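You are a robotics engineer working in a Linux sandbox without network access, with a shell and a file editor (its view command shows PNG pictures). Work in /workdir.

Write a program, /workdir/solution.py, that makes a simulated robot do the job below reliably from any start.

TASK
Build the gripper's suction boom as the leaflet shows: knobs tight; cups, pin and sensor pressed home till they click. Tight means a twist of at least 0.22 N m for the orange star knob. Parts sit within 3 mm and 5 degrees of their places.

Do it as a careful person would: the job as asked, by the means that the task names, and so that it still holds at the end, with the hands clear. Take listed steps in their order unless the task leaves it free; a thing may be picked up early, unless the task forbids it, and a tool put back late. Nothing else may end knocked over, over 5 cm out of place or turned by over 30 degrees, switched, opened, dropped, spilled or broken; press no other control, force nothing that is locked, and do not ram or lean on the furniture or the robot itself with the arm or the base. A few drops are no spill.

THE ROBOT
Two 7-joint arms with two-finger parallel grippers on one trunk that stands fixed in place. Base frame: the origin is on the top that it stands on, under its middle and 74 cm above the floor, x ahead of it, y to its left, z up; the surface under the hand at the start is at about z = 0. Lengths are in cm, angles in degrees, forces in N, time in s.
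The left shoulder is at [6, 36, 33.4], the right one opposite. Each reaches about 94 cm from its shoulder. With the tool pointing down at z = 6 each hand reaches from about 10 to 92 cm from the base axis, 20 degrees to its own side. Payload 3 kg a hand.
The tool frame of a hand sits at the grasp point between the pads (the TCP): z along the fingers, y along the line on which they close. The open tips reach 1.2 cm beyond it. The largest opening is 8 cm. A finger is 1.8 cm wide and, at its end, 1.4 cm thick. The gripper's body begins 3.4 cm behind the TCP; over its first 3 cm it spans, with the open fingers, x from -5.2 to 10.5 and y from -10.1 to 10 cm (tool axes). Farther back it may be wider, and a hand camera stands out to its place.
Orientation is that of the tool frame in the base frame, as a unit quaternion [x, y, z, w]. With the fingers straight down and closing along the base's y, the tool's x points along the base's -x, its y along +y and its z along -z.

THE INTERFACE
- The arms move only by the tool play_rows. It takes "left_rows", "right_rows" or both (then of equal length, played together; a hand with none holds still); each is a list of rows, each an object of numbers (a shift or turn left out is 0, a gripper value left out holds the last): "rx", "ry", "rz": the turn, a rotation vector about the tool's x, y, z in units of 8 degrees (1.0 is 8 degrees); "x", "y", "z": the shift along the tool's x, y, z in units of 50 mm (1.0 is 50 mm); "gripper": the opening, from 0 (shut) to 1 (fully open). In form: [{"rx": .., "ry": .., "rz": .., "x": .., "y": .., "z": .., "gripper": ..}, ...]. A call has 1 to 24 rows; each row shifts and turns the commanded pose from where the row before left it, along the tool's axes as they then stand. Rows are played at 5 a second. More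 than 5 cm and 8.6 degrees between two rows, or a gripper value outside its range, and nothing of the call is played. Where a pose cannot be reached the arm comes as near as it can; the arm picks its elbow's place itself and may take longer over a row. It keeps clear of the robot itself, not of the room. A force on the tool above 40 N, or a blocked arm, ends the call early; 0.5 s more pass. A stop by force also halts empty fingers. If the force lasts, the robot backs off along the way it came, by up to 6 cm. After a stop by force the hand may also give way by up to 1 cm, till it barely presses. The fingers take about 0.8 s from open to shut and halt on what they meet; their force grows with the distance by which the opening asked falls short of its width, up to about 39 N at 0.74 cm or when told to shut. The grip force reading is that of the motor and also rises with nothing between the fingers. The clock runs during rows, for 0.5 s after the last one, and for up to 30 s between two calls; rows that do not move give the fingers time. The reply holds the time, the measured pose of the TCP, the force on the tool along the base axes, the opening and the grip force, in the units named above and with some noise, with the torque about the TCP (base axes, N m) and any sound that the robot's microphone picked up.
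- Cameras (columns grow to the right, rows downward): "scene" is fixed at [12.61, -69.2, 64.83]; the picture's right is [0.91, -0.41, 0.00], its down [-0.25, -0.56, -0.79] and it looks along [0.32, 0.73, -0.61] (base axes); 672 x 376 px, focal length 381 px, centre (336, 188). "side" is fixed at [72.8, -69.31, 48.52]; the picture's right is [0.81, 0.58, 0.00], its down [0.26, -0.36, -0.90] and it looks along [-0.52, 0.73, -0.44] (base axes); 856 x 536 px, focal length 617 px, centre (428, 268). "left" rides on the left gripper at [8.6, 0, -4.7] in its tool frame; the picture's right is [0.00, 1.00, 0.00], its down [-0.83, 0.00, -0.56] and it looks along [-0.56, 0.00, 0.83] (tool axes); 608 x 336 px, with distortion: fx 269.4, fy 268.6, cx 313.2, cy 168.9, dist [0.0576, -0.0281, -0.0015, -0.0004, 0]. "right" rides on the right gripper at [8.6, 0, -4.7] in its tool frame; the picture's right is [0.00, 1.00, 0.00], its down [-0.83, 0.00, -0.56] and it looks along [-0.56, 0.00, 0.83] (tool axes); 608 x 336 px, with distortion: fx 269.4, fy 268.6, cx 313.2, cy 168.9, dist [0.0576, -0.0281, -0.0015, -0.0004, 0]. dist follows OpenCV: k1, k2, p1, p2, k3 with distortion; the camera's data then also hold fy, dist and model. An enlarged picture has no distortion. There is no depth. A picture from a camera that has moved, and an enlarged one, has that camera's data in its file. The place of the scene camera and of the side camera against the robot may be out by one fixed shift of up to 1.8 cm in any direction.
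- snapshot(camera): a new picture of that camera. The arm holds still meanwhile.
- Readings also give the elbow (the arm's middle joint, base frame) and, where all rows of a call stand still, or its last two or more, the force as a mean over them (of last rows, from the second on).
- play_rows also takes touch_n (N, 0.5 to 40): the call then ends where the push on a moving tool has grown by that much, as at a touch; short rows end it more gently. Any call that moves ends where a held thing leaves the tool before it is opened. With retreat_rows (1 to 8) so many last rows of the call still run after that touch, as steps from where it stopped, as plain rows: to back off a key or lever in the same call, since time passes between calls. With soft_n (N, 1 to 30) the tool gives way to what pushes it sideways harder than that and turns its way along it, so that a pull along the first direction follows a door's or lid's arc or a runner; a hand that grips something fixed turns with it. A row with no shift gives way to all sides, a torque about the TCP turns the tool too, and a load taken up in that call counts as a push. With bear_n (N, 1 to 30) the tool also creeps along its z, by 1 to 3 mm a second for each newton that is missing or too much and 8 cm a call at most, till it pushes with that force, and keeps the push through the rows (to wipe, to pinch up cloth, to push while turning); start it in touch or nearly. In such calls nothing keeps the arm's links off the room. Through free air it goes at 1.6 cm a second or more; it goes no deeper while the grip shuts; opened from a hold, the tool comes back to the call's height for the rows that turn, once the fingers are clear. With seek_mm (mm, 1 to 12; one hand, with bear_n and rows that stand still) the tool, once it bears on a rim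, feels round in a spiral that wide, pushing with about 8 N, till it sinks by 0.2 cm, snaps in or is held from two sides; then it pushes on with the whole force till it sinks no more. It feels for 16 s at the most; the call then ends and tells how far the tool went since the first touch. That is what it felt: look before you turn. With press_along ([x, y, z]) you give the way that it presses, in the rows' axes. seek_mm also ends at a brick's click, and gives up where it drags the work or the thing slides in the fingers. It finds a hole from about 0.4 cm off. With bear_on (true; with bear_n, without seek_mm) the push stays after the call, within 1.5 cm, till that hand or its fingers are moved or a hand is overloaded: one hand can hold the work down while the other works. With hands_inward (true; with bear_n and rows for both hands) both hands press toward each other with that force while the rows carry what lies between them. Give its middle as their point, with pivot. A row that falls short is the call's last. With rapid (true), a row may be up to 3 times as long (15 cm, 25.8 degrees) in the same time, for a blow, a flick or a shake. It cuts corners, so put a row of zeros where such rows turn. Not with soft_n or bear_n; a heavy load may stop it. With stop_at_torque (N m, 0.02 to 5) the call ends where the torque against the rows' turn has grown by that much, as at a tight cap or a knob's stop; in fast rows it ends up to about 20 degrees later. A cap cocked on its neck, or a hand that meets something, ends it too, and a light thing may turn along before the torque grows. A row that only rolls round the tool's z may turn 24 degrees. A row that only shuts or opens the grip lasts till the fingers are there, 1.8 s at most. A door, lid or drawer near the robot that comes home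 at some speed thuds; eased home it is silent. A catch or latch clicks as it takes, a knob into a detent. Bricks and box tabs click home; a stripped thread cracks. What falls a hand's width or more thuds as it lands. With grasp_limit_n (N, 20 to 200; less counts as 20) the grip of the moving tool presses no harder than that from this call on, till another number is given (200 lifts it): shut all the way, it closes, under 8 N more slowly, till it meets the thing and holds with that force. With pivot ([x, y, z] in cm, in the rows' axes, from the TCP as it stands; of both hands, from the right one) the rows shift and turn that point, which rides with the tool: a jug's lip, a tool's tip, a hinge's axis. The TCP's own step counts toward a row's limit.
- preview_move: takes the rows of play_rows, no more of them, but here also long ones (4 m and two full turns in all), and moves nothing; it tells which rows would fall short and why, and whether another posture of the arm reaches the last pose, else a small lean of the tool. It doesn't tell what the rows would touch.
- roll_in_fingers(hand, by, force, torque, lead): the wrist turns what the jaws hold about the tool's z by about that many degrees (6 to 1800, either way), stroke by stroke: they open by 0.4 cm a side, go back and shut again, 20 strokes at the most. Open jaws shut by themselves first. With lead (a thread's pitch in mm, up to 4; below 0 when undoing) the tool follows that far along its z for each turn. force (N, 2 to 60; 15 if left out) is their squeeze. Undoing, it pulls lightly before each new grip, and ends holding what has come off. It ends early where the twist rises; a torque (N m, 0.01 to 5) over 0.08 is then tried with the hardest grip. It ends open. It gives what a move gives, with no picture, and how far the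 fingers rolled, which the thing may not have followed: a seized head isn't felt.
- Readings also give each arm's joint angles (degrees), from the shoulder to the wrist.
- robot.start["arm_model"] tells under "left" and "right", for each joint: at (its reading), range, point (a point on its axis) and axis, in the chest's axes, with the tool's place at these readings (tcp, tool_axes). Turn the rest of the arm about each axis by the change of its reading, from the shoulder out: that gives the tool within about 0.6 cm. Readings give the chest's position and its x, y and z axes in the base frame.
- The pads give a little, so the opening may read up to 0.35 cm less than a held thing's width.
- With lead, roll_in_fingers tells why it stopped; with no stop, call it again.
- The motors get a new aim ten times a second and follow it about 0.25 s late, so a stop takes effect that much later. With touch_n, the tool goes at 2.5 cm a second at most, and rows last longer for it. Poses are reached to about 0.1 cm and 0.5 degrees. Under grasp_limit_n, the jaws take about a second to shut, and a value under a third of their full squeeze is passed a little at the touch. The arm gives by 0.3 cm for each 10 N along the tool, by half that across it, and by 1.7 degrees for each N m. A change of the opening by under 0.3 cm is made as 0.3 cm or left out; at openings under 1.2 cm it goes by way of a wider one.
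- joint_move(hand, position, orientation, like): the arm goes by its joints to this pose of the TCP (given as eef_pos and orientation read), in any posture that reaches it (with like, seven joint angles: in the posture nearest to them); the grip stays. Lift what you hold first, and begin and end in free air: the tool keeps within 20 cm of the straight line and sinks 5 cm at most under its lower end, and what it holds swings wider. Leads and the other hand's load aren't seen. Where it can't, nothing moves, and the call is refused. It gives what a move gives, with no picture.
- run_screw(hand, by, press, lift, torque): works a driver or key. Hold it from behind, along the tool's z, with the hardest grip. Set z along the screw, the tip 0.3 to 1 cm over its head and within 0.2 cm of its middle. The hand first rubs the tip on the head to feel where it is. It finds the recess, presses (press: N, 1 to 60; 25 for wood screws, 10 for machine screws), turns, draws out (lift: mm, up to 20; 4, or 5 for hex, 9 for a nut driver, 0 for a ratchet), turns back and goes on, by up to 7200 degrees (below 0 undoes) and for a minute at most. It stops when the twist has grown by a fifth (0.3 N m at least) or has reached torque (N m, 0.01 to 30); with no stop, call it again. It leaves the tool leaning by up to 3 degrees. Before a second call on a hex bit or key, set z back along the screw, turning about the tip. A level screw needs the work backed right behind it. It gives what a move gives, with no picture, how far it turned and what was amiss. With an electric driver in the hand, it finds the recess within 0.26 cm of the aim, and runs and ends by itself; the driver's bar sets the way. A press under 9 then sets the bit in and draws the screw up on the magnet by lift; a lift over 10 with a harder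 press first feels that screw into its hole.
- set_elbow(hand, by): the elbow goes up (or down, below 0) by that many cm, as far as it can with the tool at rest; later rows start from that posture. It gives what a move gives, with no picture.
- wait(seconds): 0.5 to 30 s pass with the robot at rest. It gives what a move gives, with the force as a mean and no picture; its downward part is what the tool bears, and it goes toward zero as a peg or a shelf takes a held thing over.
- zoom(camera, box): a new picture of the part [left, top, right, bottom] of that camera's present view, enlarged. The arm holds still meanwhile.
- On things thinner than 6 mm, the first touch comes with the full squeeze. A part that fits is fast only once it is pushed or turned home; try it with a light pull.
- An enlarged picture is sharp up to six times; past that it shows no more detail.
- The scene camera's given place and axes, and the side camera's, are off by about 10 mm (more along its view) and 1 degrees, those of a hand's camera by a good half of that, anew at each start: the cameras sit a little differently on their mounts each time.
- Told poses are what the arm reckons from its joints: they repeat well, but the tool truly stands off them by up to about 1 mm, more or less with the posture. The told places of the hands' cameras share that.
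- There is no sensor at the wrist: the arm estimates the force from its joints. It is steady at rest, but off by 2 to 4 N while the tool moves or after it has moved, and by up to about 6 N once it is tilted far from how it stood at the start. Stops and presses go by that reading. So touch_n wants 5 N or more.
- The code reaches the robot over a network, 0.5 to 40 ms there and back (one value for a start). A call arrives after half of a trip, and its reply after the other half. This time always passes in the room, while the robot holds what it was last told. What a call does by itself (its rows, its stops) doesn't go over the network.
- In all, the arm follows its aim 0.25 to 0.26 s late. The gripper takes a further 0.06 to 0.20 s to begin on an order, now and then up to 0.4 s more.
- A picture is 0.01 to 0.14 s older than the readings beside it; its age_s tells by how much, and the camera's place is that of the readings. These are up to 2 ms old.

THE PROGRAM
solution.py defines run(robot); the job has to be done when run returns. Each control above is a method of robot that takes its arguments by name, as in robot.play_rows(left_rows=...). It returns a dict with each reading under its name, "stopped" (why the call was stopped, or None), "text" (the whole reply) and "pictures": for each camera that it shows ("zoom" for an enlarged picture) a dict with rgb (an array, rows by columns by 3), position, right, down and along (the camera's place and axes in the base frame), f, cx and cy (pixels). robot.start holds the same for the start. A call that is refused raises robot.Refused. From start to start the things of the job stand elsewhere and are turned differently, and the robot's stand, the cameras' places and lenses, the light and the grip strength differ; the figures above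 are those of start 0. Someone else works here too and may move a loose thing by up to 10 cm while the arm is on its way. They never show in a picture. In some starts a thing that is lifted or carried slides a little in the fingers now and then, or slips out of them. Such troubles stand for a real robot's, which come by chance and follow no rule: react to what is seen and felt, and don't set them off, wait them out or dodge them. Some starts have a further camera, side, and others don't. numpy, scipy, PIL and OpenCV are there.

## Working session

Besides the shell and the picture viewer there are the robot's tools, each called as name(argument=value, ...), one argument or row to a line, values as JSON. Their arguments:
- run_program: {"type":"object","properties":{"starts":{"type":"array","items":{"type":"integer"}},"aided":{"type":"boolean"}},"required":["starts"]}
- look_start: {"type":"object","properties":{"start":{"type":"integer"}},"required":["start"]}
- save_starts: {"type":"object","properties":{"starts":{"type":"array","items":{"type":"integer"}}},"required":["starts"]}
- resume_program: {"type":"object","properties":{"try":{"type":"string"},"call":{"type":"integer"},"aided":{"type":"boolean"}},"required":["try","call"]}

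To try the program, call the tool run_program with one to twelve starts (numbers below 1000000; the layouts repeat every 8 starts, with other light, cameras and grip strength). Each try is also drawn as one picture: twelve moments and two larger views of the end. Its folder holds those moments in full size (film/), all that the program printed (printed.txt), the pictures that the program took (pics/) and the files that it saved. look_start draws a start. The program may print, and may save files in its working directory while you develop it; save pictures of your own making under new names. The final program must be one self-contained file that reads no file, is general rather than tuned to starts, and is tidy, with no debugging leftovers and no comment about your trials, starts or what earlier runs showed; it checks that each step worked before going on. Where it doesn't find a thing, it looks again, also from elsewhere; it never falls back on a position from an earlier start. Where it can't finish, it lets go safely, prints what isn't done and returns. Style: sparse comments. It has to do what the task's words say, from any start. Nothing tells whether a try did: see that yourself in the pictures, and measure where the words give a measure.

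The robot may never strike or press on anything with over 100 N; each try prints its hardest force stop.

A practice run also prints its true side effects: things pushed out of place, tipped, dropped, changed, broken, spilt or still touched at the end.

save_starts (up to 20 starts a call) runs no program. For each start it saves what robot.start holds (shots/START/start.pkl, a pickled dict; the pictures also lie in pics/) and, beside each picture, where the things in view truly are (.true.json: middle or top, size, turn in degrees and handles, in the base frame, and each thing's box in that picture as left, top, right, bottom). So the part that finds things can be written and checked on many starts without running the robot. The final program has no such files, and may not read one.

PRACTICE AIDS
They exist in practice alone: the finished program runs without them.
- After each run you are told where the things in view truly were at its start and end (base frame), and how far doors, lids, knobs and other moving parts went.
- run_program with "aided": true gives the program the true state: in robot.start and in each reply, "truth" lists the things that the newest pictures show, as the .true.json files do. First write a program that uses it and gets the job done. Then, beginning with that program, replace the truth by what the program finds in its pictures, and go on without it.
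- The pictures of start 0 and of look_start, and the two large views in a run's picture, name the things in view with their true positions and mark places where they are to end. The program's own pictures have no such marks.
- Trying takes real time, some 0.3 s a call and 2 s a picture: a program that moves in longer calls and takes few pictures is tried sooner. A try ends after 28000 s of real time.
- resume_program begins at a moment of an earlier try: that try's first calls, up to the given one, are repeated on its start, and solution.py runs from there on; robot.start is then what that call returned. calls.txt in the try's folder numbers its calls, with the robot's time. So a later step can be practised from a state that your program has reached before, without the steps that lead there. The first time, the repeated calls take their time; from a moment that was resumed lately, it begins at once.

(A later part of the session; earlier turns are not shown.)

```bash
cd /workdir && cat dev/p6_job.py
```

```text
# ---------------------------------------------------------------- the job

# Height above its seat at which a part is clear of what takes it, and at which it is due to stop.
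ENTRY = {'arm': (2.0, 0.0), 'block': (2.0, 0.0), 'knob': (0.8, 0.65), 'spring': (4.3, 0.0), 'cup': (0.9, 0.1),
         'sensor': (1.1, 0.1), 'pin': (1.1, 0.1)}
# A knob goes down by FEED for each degree, and has about THREAD degrees to go.
FEED, THREAD, FIRST_TURN = 0.125 / 360, 1900, 24
SURVEY = ((28, 42, -34), (42, 42, -25), (44, 8, -20), (28, 8, -34))
# Views of the boom for the calibration: distance, turn of the hand against its heading, and its tilt.
SIGHTS = ((30, 0, -34), (18, 0, -34), (22, 0, -5), (20, -60, -20), (26, -110, -34), (18, -150, -15), (20, 70, -25))
# The leaflet's steps: a part, its stud counted from the orange end, and its place on the boom or on that stud's saddle.
Step = namedtuple('Step', 'kind stud place')
STEPS = [*(Step('arm', n, (0, STUDS[n - 1], 5.2, 180 * (n == 3))) for n in (1, 3, 4)), Step('block', 2, (0, STUDS[1], 5.2)),
         *(Step('knob', n, (0, 0, 3)) for n in (1, 2, 3, 4)), *(Step('spring', n, (5, 0, 3)) for n in (1, 3, 4)),
         *(Step('cup', n, (5, 0, 6.4)) for n in (1, 3, 4)), Step('sensor', 2, (5, 0, 1.9)), Step('pin', 2, (-5, 0, 1.9))]
SADDLES = {step.stud: step for step in STEPS[:4]}


class Job:
    def __init__(self, robot):
        self.hands = [Hand(robot, 'left'), Hand(robot, 'right')]
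        self.world, self.refused = World(self.hands), robot.Refused
        self.busy = list(self.hands)
        self.steps, self.mounted, self.measured = list(STEPS), {}, None
        self.failed, self.doubts, self.long_shots, self.blanks, self.remarks = [], [], [], [], []
        self.tidied, self.unfound = Counter(), 0

    # moving about

    def travel(self, hand, goal, opening=None):
        self.clear_for(hand)
        self.move(hand, goal, opening)

    def move(self, hand, goal, opening=None):
        around = self.world.around()
        for _ in range(5):
            if hand.bumped:
                hand.feel(way_out(hand, around), 0.5, 15)
            if not hand.elbow_clear(hand.joints, [hand.aim], 10)[0]:
                hand.swing_elbow([])
            if poses := route(hand, goal, around, max(opening or 0, hand.opening)):
                with suppress(OutOfReach):
                    return hand.journey(poses, opening)
                hand.swing_elbow([])
            if hand.twisted or not poses:
                postures = easier_postures(hand, around)
                log('LOOSEN', hand.joints, postures and postures[-1][0])
                if not postures and not poses:
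                    break
                with suppress(self.refused):
                    for posture in postures:
                        hand.take_posture(*posture)
        raise Trouble(f'no free way for the {hand.side} hand')

    def clear_for(self, hand):
        for other in self.busy:
            if other is not hand:
                self.park(other)
        self.busy = [hand]

    def park(self, hand):
        self.move(hand, hand.from_polar(30, 0, 62))

    def look_at(self, hands, point, fault, spans=(21, 27, 34)):
        """Aims one of the hands' cameras at the point and gives that hand; fault(hand, pose, sight line) rates a view."""
        options = []
        for hand, span, tilt, yaw in product(hands, spans, (-48, -34, -20, -5, 10, 22), range(0, 360, 15)):
            pose = hand.viewing(point, span, yaw, tilt)
            cost = hand.strain(pose) + (span - spans[0]) / 6 + 0.7 * (hand not in self.busy)
            if cost < math.inf:
                line = frame(yaw=yaw, pitch=-tilt - CAMERA_TILT)[:3, 2]
                options.append((cost + fault(hand, pose, tuple(line)), hand, pose))
        tries, around = Counter(), self.world.around()
        for _, hand, pose in sorted(options, key=lambda option: option[0]):
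            if tries[hand] < 8 and hand.room(around, [pose], hand.opening) > 1.2:
                tries[hand] += 1
                with suppress(Trouble):
                    self.travel(hand, pose)
                    return hand
        raise Trouble('no hand finds a place to look from')

    def look_down(self, hand, point, near=None, hidden=None):
        """Brings the camera over the point, with the hand turned much as in the pose near."""
        roll = hand.polar(hand.aim if near is None else near)[3]
        self.look_at([hand], point, lambda _, pose, line: (
            angle(line, UP) / 10 + abs(hand.polar(pose)[3] - roll) / 100 + (8 * hidden(line) if hidden else 0)))

    def hiding(self, thing):
        """A function that tells what share of the thing is hidden along a sight line."""
        points, others = thing.points(1.0)[::3], self.world.things(thing)
        rays = np.arange(0.5, 14, 0.5)[:, None]
        return lru_cache(None)(lambda line: (distance(others, points[:, None] + rays * line, 0.0).min(1) < -0.1).mean())

    # finding things

    def overview(self, shift=0.0):
        pictures = []
        for hand in self.hands:
            for x, y, tilt in SURVEY:
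                view = hand.viewing((x + shift, (y + 2 * shift) * hand.outward, 0), 44, 5 * shift, tilt)
                self.travel(hand, hand.eased(view), FULL_OPENING)
                pictures.append(hand.picture())
        return pictures

    def calibrate(self, hand, pictures):
        """Calibrates the hand's camera on the boom, and tells whether that worked."""
        boom = self.world.boom
        pictures = [picture for picture in pictures if picture.hand is hand]
        middle = carried(boom.pose, (0, 0, 7))
        heading = hand.polar(frame(*middle) @ DOWN)[1]
        for span, turn, tilt in SIGHTS:
            try:
                self.travel(hand, hand.eased(hand.viewing(middle, span, heading + turn * hand.outward, tilt)))
            except Trouble:
                continue
            pictures.append(hand.picture([Thing('boom', boom.pose, (box(-2, 2, -9, 9, 7, 7),))]))
        matched = calibrate(hand, pictures, boom)
        log('CAL', hand.side, matched, (inverse(hand.told_mount) @ hand.mount)[:3, 3], turn_between(hand.told_mount, hand.mount), xyy(boom.pose))
        if matched < 25:
            hand.mount = hand.told_mount
        return matched >= 25

    def survey(self):
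        world, pictures = self.world, []
        for shift in (0, -4, 4):
            pictures += self.overview(shift)
            world.find_boom(pictures)
            if world.boom and not world.leaflet:
                world.find_leaflet(pictures)
            if world.boom and world.leaflet and all(self.calibrate(hand, pictures) for hand in reversed(self.hands)):
                break
        else:
            raise Trouble('the boom or the leaflet could not be made out')
        world.refit_leaflet(pictures)
        world.find_rack(pictures)
        world.find_standing(pictures)
        cups = [cup.at(cup.pose) for cup in world.loose if cup.kind == 'cup']
        world.fixed += [Thing('strip', shifted(cup.pose, z=-0.8)) for cup in cups]
        world.homes += cups

    def glance(self, hand, point):
        self.look_at([hand], point, lambda _, pose, line: angle(line, UP) / 10, (34, 28, 42))
        return [hand.picture()]

    def side_views(self):
        """Pictures that show what is under the boom, under the parts on it and under the leaflet's ends."""
        views, pictures = [(self.world.boom, (side, v, 1), (side, 0)) for side, v in product((-1, 1), (-15, 0, 15))], []
        for thing, point, outward in views + [(self.world.plate, (10, 19 * side, 1), (0, side)) for side in (1, -1)]:
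            wanted = thing.pose[:3, :3] @ (*np.multiply(outward, 0.83), 0.56)
            with suppress(Trouble):
                hand = self.look_at(self.hands, carried(thing.pose, point), lambda _, pose, line: angle(line, wanted) / 4)
                pictures.append(hand.picture())
        return pictures

    def doubt(self, thing):
        """Takes the thing off the lists until it has been identified anew."""
        for things in (self.world.loose, self.world.fitted):
            if thing in things:
                things.remove(thing)
        self.doubts.append(thing)

    def identify(self, lead):
        """Looks at the lead from two directions, and enters the part if it is there."""
        world, hidden, pictures = self.world, self.hiding(lead), []

        def fault(_hand, _pose, line):
            alike = sum(max(0, 30 - angle(line, -picture.camera[:3, 2])) for picture in pictures)
            return 8 * hidden(line) + angle(line, UP) / 25 + alike / 7

        world.phantoms.append(lead)
        with suppress(Trouble):
            for _ in range(2):
                pictures.append(self.look_at(self.hands, lead.middle(), fault).picture([lead], 2.5))
        world.phantoms.remove(lead)
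        if not pictures:
            return
        part, result = world.recognise(lead, pictures)
        check_truth(part, pictures[-1])
        if convincing(part.kind, result) and result.length > 8 and world.has_room(part):
            colour, blanks = COLOURS[part.kind], neighbours(part, self.blanks, 4)
            plain = upright(part) or colour not in DULL or stands_out(part, colour, pictures, world.things())
            if plain and blanks < 2:
                self.enter(part)
            else:
                log('LONG SHOT', plain, blanks)
                self.long_shots.append((blanks - result.edge, part))

    def enter(self, part):
        if part.kind not in self.world.missing() or not self.world.is_new(part):
            return
        step = self.step_at(part)
        slipped_on = step and part.kind in ('arm', 'block', 'spring') and gap(part.pose, self.seat(step)) < 0.4
        if step in self.mounted or slipped_on:
            self.mounted[step] = part
        (self.world.fitted if step in self.mounted else self.world.loose).append(part)
        log('ENTER', part.kind, part.middle(), step, step in self.mounted)

    def stuck(self):
        """Whether no part for the next step is known."""
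        return any(all(thing.kind != step.kind for thing in self.world.loose) for step in self.open_steps()[:1])

    def lacking(self):
        return len(self.world.missing()) > self.unfound or self.stuck()

    def search(self):
        """Looks for the parts that are not accounted for: where they were last, then farther afield."""
        world, hand = self.world, self.busy[-1]
        last = (self.doubts[0].middle() if self.doubts else hand.aim[:3, 3]) * (1, 1, 0)
        with suppress(Trouble):
            self.move(hand, shifted(hand.aim, z=max(0, 24 - hand.aim[2, 3])))
        world.phantoms = [Thing(step.kind, self.seat(step)) for step in self.open_steps()
                          if step.kind in world.missing() and self.host(step)]
        try:
            while self.doubts:
                self.identify(self.doubts.pop())
            for look in (lambda: self.glance(hand, last), self.overview, self.side_views,
                         lambda: self.overview(-4), lambda: self.overview(4)):
                if self.lacking():
                    with suppress(Trouble):
                        self.follow_up(look())
        finally:
            world.phantoms = []
        for _, part in sorted(self.long_shots, key=lambda shot: shot[0]):
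            if self.stuck() and part.kind == self.open_steps()[0].kind:
                self.enter(part)
        self.long_shots = []
        self.unfound = len(world.missing())

    def follow_up(self, pictures):
        world = self.world
        for picture in pictures:
            world.forget_gone(picture)
        if not world.rack:
            world.find_rack(pictures)
        for kind in dict.fromkeys(world.missing()):
            for lead in world.leads(kind, pictures)[:3 + world.missing().count(kind) + 3 * (kind in RODS)]:
                if kind in world.missing() and world.is_new(lead):
                    self.identify(lead)

    def examine(self, hand, thing, near=None):
        """Measures the thing's pose from above."""
        world = self.world
        point = carried(thing.pose, (thing.pieces[0].u, 0, thing.pieces[0].z1)) if upright(thing) else thing.middle()
        self.look_down(hand, point, near, self.hiding(thing) if thing in world.loose else None)
        if thing in world.loose and world.forget_gone(hand.picture()):
            raise Trouble('something has been moved')
        picture = hand.picture([thing])
        guesses = variants(thing) if thing in world.loose else [[thing.at(thing.pose)]]
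        (found,), result = best_fit(guesses, [picture], world.things(thing), on_table(0.4, yaw_spread(thing, 6)))
        log('EXAMINE', thing.kind, xyy(thing.pose), '->', xyy(found.pose), np.round(result[1:], 2))
        check_truth(found, picture)
        astray = thing in world.loose and shifted_match(found, result, [picture], world.things(thing))[0] is not found
        if astray or not convincing(thing.kind, result, 0.75):
            self.doubt(thing)
            raise Trouble(f'the {thing.kind} is not where it was')
        thing.pose = found.pose
        return picture

    def host(self, step):
        """What the step's part goes onto, if that is in its place."""
        if step in SADDLES.values():
            return self.world.boom
        saddle = self.mounted.get(SADDLES[step.stud])
        return saddle if saddle in self.world.fitted else None

    def seat(self, step):
        return (self.host(step).pose if self.host(step) else self.seat(SADDLES[step.stud])) @ frame(*step.place)

    def step_at(self, part):
        """The open step at whose seat the part stands, if there is one."""
        for step in self.open_steps():
            if step.kind == part.kind and self.host(step) and part.pose[2, 2] > 0.99:
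                x, y, z = carried(inverse(self.seat(step)), part.pose[:3, 3])
                turned = step in SADDLES.values() and angle(part.pose[:3, 0], self.seat(step)[:3, 0]) > 8
                if math.hypot(x, y) < 0.6 and abs(z) < 1.5 and not turned:
                    return step
        return None

    def measure(self, hand, step):
        """Measures the step's seat with the hand that is to work there."""
        host = self.host(step)
        if self.measured == (hand, step):
            return
        if host is self.world.boom:
            self.look_down(hand, carried(self.seat(step), (0, 0, 1.8)))
            v = step.place[1]
            picture = hand.picture([Thing('boom', host.pose, (box(-2, 2, v - 6, v + 6, 7, 7),))])
            result = fit([host], [picture], self.world.things(host), on_table(0.1, 0))
            log('BOOM', xyy(host.pose), result.motion[:3, 3], np.round(result[1:], 2))
            if result.edge > 0.2:
                move([host], result.motion)
        else:
            self.examine(hand, host)
        self.measured = (hand, step)

    # choosing what to do

    def first_reachable(self, offers):
        """The first of the plans that the arm can follow and that is unlike those that failed, or None."""
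< truncated lines 301-472 >
...   self.travel(hand, self.tool_for(hand, seat, HOVER[part.kind]))
        misses = 0
        for attempt in range(4 if part.kind == 'knob' else 16):
            hand.go([self.tool_for(hand, seat, HOVER[part.kind])], step=1.0, rest=2)
            if self.check_hold(plan):
                if misses and part.kind == 'knob':
                    raise Trouble('the knob has tipped in the fingers')
                misses = 0
            aim = shifted(seat, *carried(frame(yaw=137.5 * attempt), (0.07 * math.sqrt(misses), 0, 0)))
            height = self.lower(hand, aim, clear + 0.6, 0.5, 10)
            hand.sounds.clear()
            if height < clear + 0.9:
                height = self.lower(hand, aim, stop - 0.7, 0.1)
            log('HEIGHT', part.kind, attempt, round(height, 2))
            if stop - 0.4 < height < clear + 0.3 and (fasten(plan, height) if fasten else height < stop + 0.4):
                return
            hand.go([shifted(hand.aim, z=max(0.5, clear + 0.6 - height))], step=0.3, rest=0)
            misses += 1
        raise Trouble(f'the {part.kind} does not go onto its seat')

    @staticmethod
    def press_home(plan, height):
        """Pushes harder and harder until the part clicks, but only lightly while it may stand on a rim."""
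        hand = plan.hand
        start = hand.aim
        for depth in np.arange(0.3, 3.2, 0.3):
            if 'snap' in hand.sounds or not hand.play(between(hand.aim, shifted(start, z=-depth), 0.1), rest=0):
                break
            sunk = start[2, 3] - hand.pose[2, 3]
            if depth - sunk > (0.8 if height - sunk > 0.45 else 2.0) or height - sunk < -0.8:
                break
        hand.play(between(hand.aim, shifted(hand.pose, z=-0.1), 0.3))
        return hand.sounds[-1:] == ['snap']

    @staticmethod
    def start_thread(plan, _height=None):
        """Gives the knob a first turn under a light push, and tries it with a light pull."""
        hand = plan.hand
        axis = frame(*plan.part.pose[:3, 3])
        steps = [(-0.12, -FIRST_TURN * k / 4) for k in range(5)] + [(0, -FIRST_TURN)]
        hand.play([axis @ frame(z=z, yaw=yaw) @ inverse(axis) @ hand.aim for z, yaw in steps])
        start, before = hand.aim, hand.pose[2, 3]
        hand.play(between(start, shifted(start, z=0.48), 0.12), rest=2)
        risen = hand.pose[2, 3] - before
        log('PULL', round(risen, 2))
        hand.play(between(hand.aim, start, 0.25))
        return risen < 0.25

    def screw_down(self, plan):
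        """Turns the knob stroke by stroke until it twists the jaws apart, and tells whether it did."""
        hand, grasp = plan.hand, plan.grasp
        axis = frame(*(plan.part.pose + hand.pose - hand.aim)[:2, 3], plan.seat[2, 3] + ENTRY['knob'][1])
        hold = pose_of((0, 0, 0), plan.seat[:3, :3]) @ held_at(grasp)
        hand.load = None

        def swing(start, end, lead):
            yaws = np.linspace(start, end, max(1, math.ceil(abs(end - start) / 8)) + 1)[1:]
            return [axis @ frame(z=-FEED * (turned + lead * (yaw - start)), yaw=-yaw) @ hold for yaw in yaws]

        def turn_to(mark, lead):
            """Gives the angle that the hand got to."""
            if hand.play(swing(at, mark, lead), rest=1 - lead):
                return mark
            mishaps.append(mark)
            return mark + wrap(-heading_of(hand.pose @ inverse(hold)) - mark)

        turned, spread, mishaps = 0, 0, []
        at = wrap(heading_of(plan.seat) - heading_of(plan.part.pose))
        square = (at + grasp.spin) % 60
        while turned < THREAD + 800 and len(mishaps) < 12:
            hand.grip(wide('knob', grasp))
            at = turn_to(square, 0)
            if at != square:
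                continue
            hand.grip(0, grasp_limit_n=24)
            snug = hand.opening
            if snug < 2.6:
                raise Trouble('the knob has come off its stud')
            if snug > 3.1:
                mishaps.append(square)
                square = (square + (-1) ** len(mishaps) * np.interp(snug, [*KNOB_WIDTHS.values()], [*KNOB_WIDTHS])) % 60
                log('ASKANCE', snug, square)
                continue
            late = turned + grasp.stroke > THREAD - 400
            for mark in np.linspace(square, grasp.stroke, math.ceil((grasp.stroke - square) / 30) + 1 if late else 2)[1:]:
                reached = turn_to(mark, 1)
                turned, at = turned + reached - at, reached
                spread += late * max(0, hand.opening - snug - 0.03)
                if spread > 0.115:
                    log('TIGHT', turned, hand.opening - snug)
                    return True
                if at != mark:
                    break
            log('STROKE', turned, snug, hand.opening)
            square = at % 60
        return False

    def confirm(self, plan):
        """Looks whether the part has stayed on its seat."""
        part = plan.part
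        picture = plan.hand.picture([part])
        guesses = variants(part)[:2 if part.kind == 'knob' else 1]
        spread = (0.15, 0.15, 0.15, 0, 0, 10 * (part.kind == 'knob'))
        _, result = best_fit(guesses, [picture], self.world.things(part), spread)
        log('CONFIRM', part.kind, _[0].middle() - part.middle(), np.round(result[1:], 2))
        check_truth(part, picture)
        if not convincing(part.kind, result, 0.75):
            self.examine(plan.hand, part)

    def mount(self, plan, step):
        kind = plan.part.kind
        if not on_stud(plan.part, plan.seat):
            self.insert(plan, {'knob': self.start_thread, **dict.fromkeys(('cup', *RODS), self.press_home)}.get(kind))
        try:
            if kind == 'knob' and not self.screw_down(plan):
                self.remarks.append(f'the knob on stud {step.stud} was not felt to come tight')
            self.mounted[step] = plan.part
            self.world.fitted.append(plan.part)
        finally:
            self.let_go(plan)
        self.confirm(plan)

    def relocate(self, plan, planner):
        plan = self.approach(plan, lambda: planner().indirect([plan.hand]))
        if plan.grasp.use == 'drag':
            self.drag(plan)
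        else:
            self.take(plan)
            self.set_down(plan)

    def brooms(self, part):
        """Sweeps with the fingers and with the pin or else the sensor, each with the plans for taking that."""
        world = self.world
        yield zip(Broom(self.hands, world, part).sweeps(), repeat(None))
        rods = [thing for thing in world.loose + world.fitted if thing.kind in RODS and upright(thing) and thing is not part]
        for tool, tilt in product(sorted(rods, key=lambda thing: thing.kind)[:1], (0, -24, 24, 35, -45)):
            choice = [grasp._replace(z=HANDLES[tool.kind][-1][2]) for grasp in grasps(tool.kind) if grasp.tilt == tilt]

            def taking(hand, tool=tool, choice=choice):
                return (plan._replace(seat=tool.pose) for plan in plans([hand], tool, world.around(tool), anywhere, choice))

            if hands := [hand for hand in self.hands if next(taking(hand), None)]:
                yield zip(Broom(hands, world, part, tool, choice[0]).sweeps(), repeat(taking))

    def sweep(self, part):
        """Pushes a part that no grip gets at into the open."""
        for sweep, taking in islice(heapq.merge(*self.brooms(part), key=lambda pair: bool(pair[1]) - pair[0].gain), 40):
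            hand, (outer, start, end) = sweep.hand, sweep.poses
            self.clear_for(hand)
            if hand.reaches([*hand.arc(hand.aim, outer), start, end]):
                if not taking or (plan := self.first_reachable(taking(hand))):
                    break
        else:
            self.doubt(part)
            self.blanks.append(part)
            raise Stuck(f'no hand can get at the {part.kind}')
        log('SWEEP', part.kind, hand.side, taking and plan.grasp.tilt, round(sweep.gain, 1), part.middle(), '->', part.at(sweep.outcome).middle(), 'lean', round(lean(start)), start[:3, 3], end[:3, 3])
        if taking:
            if plan.part in self.world.fitted:
                self.mounted = {step: thing for step, thing in self.mounted.items() if thing is not plan.part}
                self.world.fitted.remove(plan.part)
                self.world.loose.append(plan.part)
            self.take(self.approach(plan, lambda: taking(hand)))
        self.travel(hand, outer, None if taking else SHUT)
        self.doubt(part)
        if not hand.feel(start, 0.5, 8):
            if not hand.feel(end, 0.4, 8):
                part.pose = sweep.outcome
            hand.go([start], step=1.0)
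        hand.go([outer], step=1.0)

    def put_back(self, hand):
        part, origin = hand.load, hand.origin
        step = self.step_at(part.at(origin.seat))
        if step and part.kind in RODS:
            self.mount(origin, step)
        elif origin.seat[2, 3] > 3:
            raise Trouble(f'the {part.kind} does not belong where it was')
        elif upright(part.at(origin.seat)) and origin.seat[2, 3] > 0.3:
            self.insert(origin)
            self.world.loose.append(part)
            self.let_go(origin)
        else:
            self.set_down(origin, origin.way)
            if part in self.world.loose:
                self.doubt(part)

    def lay_aside(self, hand):
        part = hand.load
        for _, place in Planner(self.hands, self.world, part, frame()).places:
            with suppress(Trouble):
                if hand.holds():
                    self.set_down(hand.origin._replace(seat=shifted(grounded(part.at(hand.origin.seat)).pose, *place)))
        if part in self.world.loose:
            self.doubt(part)

    def leave_if_caught(self, hand):
        if hand.bumped and hand.feel(shifted(hand.aim, z=1.5), 0.15, 12) and hand.reply['stopped']:
            self.doubt(hand.load)
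            self.let_go(hand.origin._replace(seat=hand.load.pose))

    def unload(self):
        """Puts what a hand still holds back where it was taken from, or else on a free place."""
        for hand, way in product(self.hands, (self.leave_if_caught, self.put_back, self.lay_aside)):
            if hand.load:
                hand.play([hand.aim], rest=2)
                if hand.holds():
                    with suppress(Trouble):
                        way(hand)
                if not hand.holds():
                    hand.load = None
        if any(hand.load for hand in self.hands):
            raise Stuck('a part could not be put down')

    # the whole job

    def open_steps(self):
        return [step for step in self.steps if self.mounted.get(step) not in self.world.fitted]

    def tidy(self):
        """Stands up a fallen part, or moves one that is in the way or would be shut in; tells whether there was one."""
        world = self.world
        coming = [Thing(step.kind, self.seat(step)) for step in self.open_steps() if step.kind in SYMMETRY]
        for part in sorted((thing for thing in world.loose if self.tidied[thing] < 2), key=self.tidied.__getitem__):
            self.tidied[part] += 1
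            saddle = part.kind in ('arm', 'block')
            seat = next((self.seat(step) for step in self.open_steps() if step.kind == part.kind and saddle),
                        shifted(self.seat(SADDLES[3]), z=6))

            def planner():
                later = [thing for thing in world.things(part) if thing in world.fitted or thing.kind not in ('arm', 'block')]
                return Planner(self.hands, world, part, seat, None if saddle else Obstacles([*later, *coming, world.fence]))

            fallen = not upright(part) and part.kind not in RODS
            on_boom = part.points()[:, 2].min() > 3 and not self.step_at(part)
            at_risk = part.kind in ('knob', 'spring') and any(thing.kind != 'knob' for thing in coming)
            if fallen or on_boom or at_risk and cheapest(planner().direct(self.hands)) > 4:
                plan = self.first_reachable(planner().indirect(self.hands))
                if plan:
                    self.relocate(plan, planner)
                else:
                    self.sweep(part)
                return True
            self.tidied[part] = 2
        return False

    def work_on(self, step, detours):
        """Mounts a part for the step, or else gets one into a better place; tells which it did."""
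        parts = [thing for thing in self.world.loose if thing.kind == step.kind]
        parts = [part for part in parts if self.step_at(part) == step] or parts
        plan = self.first_reachable(self.offers(parts, self.seat(step), detours))
        if not plan:
            self.sweep(parts[0])
            return False

        def planner():
            return Planner(self.hands, self.world, plan.part, self.seat(step))

        if plan.final:
            self.measure(plan.hand, step)
            plan = self.approach(plan, lambda: planner().direct([plan.hand]))
            self.take(plan)
            self.mount(plan, step)
        else:
            self.relocate(plan, planner)
        return plan.final

    def build(self):
        self.survey()
        effort, detours = Counter(), Counter()
        while self.open_steps():
            step = self.open_steps()[0]
            effort[step] += 1
            if effort[step] > 45:
                raise Trouble(f'the {step.kind} could not be brought to stud {step.stud}')
            try:
                self.unload()
                if self.doubts or self.lacking():
                    self.search()
                    effort[step] += 15 * self.stuck()
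                elif not self.tidy():
                    detours[step] += not self.work_on(step, detours[step])
                    self.failed.clear()
            except (Trouble, self.refused) as trouble:
                log('TROUBLE', trouble)
                self.measured = None
                if isinstance(trouble, Stuck):
                    effort[step] += 5
                    if step.kind in RODS:
                        self.steps[-2:] = reversed(self.steps[-2:])

    def finish(self):
        """Lets go of what is still held and takes the hands clear."""
        with suppress(Exception):
            self.unload()
        for hand in self.hands:
            with suppress(Exception):
                if hand.load:
                    hand.feel(shifted(hand.aim, z=-hand.aim[2, 3]), 0.4)
                    self.let_go(hand.origin)
            try:
                self.park(hand)
            except Exception:
                hand.feel(shifted(hand.aim, z=max(0, 25 - hand.aim[2, 3])), 0.5, 10)


def run(robot):
    job = Job(robot)
    try:
        job.build()
    except Exception as trouble:
        log(traceback.format_exc())
        print(f'Stopped: {trouble}')
    job.finish()
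    undone = [f'the {step.kind} at stud {step.stud} is not mounted' for step in job.open_steps()] + job.remarks
    print('Not done: ' + '; '.join(undone) if undone else 'The boom is built.')
```

```bash
cd /workdir && sed -n 298,475p dev/p6_job.py
```

```text
    def first_reachable(self, offers):
        """The first of the plans that the arm can follow and that is unlike those that failed, or None."""
        def fresh(plan):
            pose = pick_pose(plan.part.pose, plan.grasp)
            return not any(hand is plan.hand and gap(pose, other) < 1 and np.linalg.norm(turn_between(pose, other)) < 20
                           for hand, other in self.failed)

        for plan in islice(filter(fresh, offers), 60):
            hand, grasp = plan.hand, plan.grasp
            self.clear_for(hand)
            pose = pick_pose(plan.part.pose, grasp)
            above = shifted(pose, *plan.way * APPROACH)
            if grasp.use == 'drag':
                way = [*between(plan.part.pose, plan.seat, 3), shifted(plan.seat, z=APPROACH)]
                rest = [place @ held_at(grasp) for place in way]
            else:
                down = place_poses(plan.part.kind, grasp, plan.seat, plan.final)
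                rest = [above, *hand.arc(above, down[0])[::-2][::-1], *down[2:]]
            if hand.reaches([*hand.arc(hand.aim, above)[::-2][::-1], pose, *rest]):
                return plan
        self.failed.clear()
        return None

    def offers(self, parts, seat, detours):
        """Plans for any of the parts, the cheapest first; each detour that was made makes another one dearer."""
        planners = [Planner(self.hands, self.world, part, seat) for part in parts]

        def merged(method):
            return heapq.merge(*(islice(method(planner, self.hands), 40) for planner in planners), key=lambda plan: plan.cost)

        direct = list(merged(Planner.direct))
        easy = [plan for plan in direct if plan.cost < 4.5 + 2 * detours][:20]
        yield from easy
        yield from heapq.merge(direct[len(easy):], merged(Planner.indirect),
                               key=lambda plan: plan.cost + 3 * detours * (plan.grasp.use == 'drag'))

    # handling parts

    def approach(self, plan, replan):
        """Measures the part, plans anew, and brings the open hand close to it."""
        hand, part, world = plan.hand, plan.part, self.world
        above = self.examine(hand, part, pick_pose(part.pose, plan.grasp))
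        plan = self.first_reachable(replan())
        if not plan:
            raise Trouble(f'the {hand.side} hand cannot get at the {part.kind}')
        log('PLAN', part.kind, hand.side, 'mount' if plan.final else 'stage', round(plan.cost, 2), np.array(plan.grasp[:8]), plan.grasp.use, np.array(plan.grasp.hold or plan.grasp.roll), 'lean %.0f %.0f' % (lean(pick_pose(part.pose, plan.grasp)), lean(plan.seat @ held_at(plan.grasp))), plan.way, xyy(plan.seat))
        self.failed.append((hand, pick_pose(part.pose, plan.grasp)))
        self.travel(hand, shifted(pick_pose(part.pose, plan.grasp), *plan.way * APPROACH), wide(part.kind, plan.grasp, True))
        close = hand.picture([part])
        last = fit([part], [close], world.things(part), on_table(0.15, yaw_spread(part, 2)))
        log('LAST', last.motion[:2, 3] + (last.motion[:2, :2] - np.eye(2)) @ part.pose[:2, 3], np.round(last[1:], 2))
        check_truth(part.at(last.motion @ part.pose), close)
        if last.length > 3 and faint(last.edge, last.colour):
            self.doubt(part)
            raise Trouble(f'the {part.kind} has been moved')
        move([part], fit([part], [above, close], world.things(part), on_table(0.1, yaw_spread(part, 1))).motion)
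        hand.go([shifted(pick_pose(part.pose, plan.grasp), *plan.way * APPROACH)], rest=0)
        return plan

    def drag(self, plan):
        hand, part, tips = plan.hand, plan.part, held_at(plan.grasp)
        if not hand.feel(shifted(part.pose @ tips, z=0.25), 0.4, 8):
            hand.play([hand.aim] * 10, rest=0, bear_n=9, bear_on=True)
            hand.aim = part.pose @ tips
            hand.play(between(hand.aim, plan.seat @ tips, 0.15), bear_n=9, bear_on=True)
            hand.aim = hand.pose
            part.pose = shifted(part.pose, *(hand.aim - part.pose @ tips)[:2, 3])
        hand.go([shifted(hand.aim, z=APPROACH)], step=1.0)
        self.examine(hand, part)

    def take(self, plan):
        """Grips the part and lifts it, unless it is a knob that hangs on its thread."""
        hand, part, grasp = plan.hand, plan.part, plan.grasp
        start = hand.aim
        blocked = hand.feel(pick_pose(part.pose, grasp), 0.5, 8)
        if not blocked:
            hand.play([hand.aim], rest=1)
            hand.grip(0, grasp_limit_n=200)
        amiss = not -SQUASH.get(part.kind, 0) - 0.4 < hand.opening - grasp.width < 0.4
        if blocked or hand.opening < 0.6 or amiss and (plan.final or not grasp.hold):
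            self.doubt(part)
            self.blanks += [part] * (hand.opening < 0.6)
            hand.grip(wide(part.kind, grasp, True))
            hand.go([start], step=1.0)
            raise Trouble(f'the {part.kind} was not gripped')
        self.world.loose.remove(part)
        part.pose = swung(part.pose, grasp)
        hand.load, hand.held_width, hand.origin = part, hand.opening, plan._replace(seat=part.pose)
        if plan.way[2] < 0.5:
            hand.origin = plan._replace(seat=shifted(part.pose, *plan.way[:2] * APPROACH), way=UP)
        self.note_hold(plan)
        if not (on_stud(part, plan.seat) and self.start_thread(plan)):
            hand.go([shifted(hand.aim, *plan.way * 1.5)], step=0.3, rest=0)
            hand.go([shifted(hand.aim, *plan.way * (APPROACH - 1.5))], step=1.5)

    def note_hold(self, plan):
        """Measures the gripped part before it is lifted, and notes how it looks in the fingers."""
        hand, part, grasp = plan.hand, plan.part, plan.grasp
        picture = hand.picture([part], 1.5)
        pivot = levelled(picture.tool)
        spread = (0.3 if grasp.skew else 0.05, 0.08, 0, 0, 0, yaw_spread(part, 1.5) * (part.kind not in RODS))
        result = fit([part], [picture], self.world.things(), spread, pivot)
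        motion = result.motion if result.edge > 0.15 else frame()
        check_truth(part, picture)
        log('NOTE', part.kind, carried(result.motion, part.middle()) - part.middle(), np.round(result[1:], 2))
        part.pieces = SHAPES[part.kind]
        hand.look = marked(part.moved(motion), picture).moved(inverse(picture.tool))
        # Along the pads the view from above is better than this slanted one.
        doubtful = 0 if grasp.skew or grasp.hold else np.clip((inverse(pivot) @ motion @ pivot)[0, 3], -0.15, 0.15)
        check_truth(part.at(shifted(motion @ part.pose, *-doubtful * pivot[:3, 0])), picture)
        part.pose = hand.aim @ inverse(picture.tool) @ shifted(motion @ part.pose, *-doubtful * pivot[:3, 0])

    def check_hold(self, plan):
        """Tells whether the part has slid in the fingers, and notes how far."""
        hand, part = plan.hand, plan.part
        if not hand.holds():
            raise Trouble(f'the {part.kind} has slipped out of the fingers')
        before = part.pose
        picture = hand.picture([part.moved(hand.pose @ inverse(hand.aim))], 1.5)
        seen, pivot = hand.look.moved(picture.tool), levelled(picture.tool)
        spreads = [(0.2 * k, 0.03, 0.25 * k, 0.3 * k, 3 * k, 2 * k * (part.kind == 'arm')) for k in (0.15, 1, 2, 4)]
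        still, *slides = (fit([seen], [picture], [], spread, pivot, 14) for spread in spreads)
        slid = max(slides, key=lambda slide: slide.edge)
        log('HOLD', part.kind, np.round(still[1:], 2), (inverse(pivot) @ slid.motion @ pivot)[:3, 3], turn_between(np.eye(4), inverse(pivot) @ slid.motion @ pivot), np.round(slid[1:], 2))
        check_truth(part.moved(picture.tool @ inverse(hand.aim)), picture)
        if slid.edge > max(0.25, 1.25 * still.edge):
            slide = inverse(picture.tool) @ slid.motion @ picture.tool
            move([hand.look], slide)
            move([part], hand.aim @ slide @ inverse(hand.aim))
            log('SLID')
            check_truth(part.moved(picture.tool @ inverse(hand.aim)), picture)
        return gap(part.pose, before) > 0.1

    def tool_for(self, hand, seat, height):
        """The tool pose that puts the load that high over the seat."""
        return shifted(seat, z=height) @ inverse(hand.load.pose) @ hand.aim

    def lower(self, hand, seat, height, step, force=6.0):
        """Lowers the load until it meets something, and gives its height over the seat."""
        hand.feel(self.tool_for(hand, seat, height), step, force)
        if not hand.holds():
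            raise Trouble(f'the {hand.load.kind} has slipped out of the fingers')
        return (hand.pose @ inverse(hand.aim) @ hand.load.pose)[2, 3] - seat[2, 3]

    def let_go(self, plan, way=UP):
        hand, part = plan.hand, plan.part
        hand.grip(wide(part.kind, plan.grasp))
        hand.load, part.pose = None, plan.seat
        hand.go([shifted(hand.aim, *way * 5)], step=1.2)

    def set_down(self, plan, way=UP):
        """Puts the load on the table; one that has slid goes down as it hangs if the hand has no room to right it."""
        hand, part, made_up = plan.hand, plan.part, bool(plan.grasp.hold)
        self.travel(hand, shifted(plan.seat @ held_at(plan.grasp), *way * 3))
        if not made_up:
            self.check_hold(plan)
        righted = [self.tool_for(hand, plan.seat, height) for height in (0, 3)]
        askew = angle(righted[0][:3, 2], hand.aim[:3, 2]) > 3 and hand.room(self.world.around(), righted, hand.opening) < 0
        if askew:
            log('AS IT HANGS', lean(part.pose))
            plan = plan._replace(seat=shifted(grounded(part).pose, *(part.middle() - way * 3)[:2]))
        if self.lower(hand, shifted(plan.seat, *way * 0.8), 0, 0.5, 10) < 0.3:
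            self.lower(hand, plan.seat, -0.1 if made_up else 0.05, 0.06)
        if made_up or askew:
            self.doubts.append(nearest_rest(part.at(plan.seat))[2])
        else:
            self.world.loose.append(part)
        self.let_go(plan, -hand.aim[:3, 2] if made_up else way)

    def insert(self, plan, fasten=None):
        """Brings the part down onto its seat, feeling round for the way in; fasten(plan, height) tells whether it took."""
        hand, part, seat = plan.hand, plan.part, plan.seat
        clear, stop = ENTRY[part.kind]
        self.travel(hand, self.tool_for(hand, seat, HOVER[part.kind]))
        misses = 0
        for attempt in range(4 if part.kind == 'knob' else 16):
            hand.go([self.tool_for(hand, seat, HOVER[part.kind])], step=1.0, rest=2)
```

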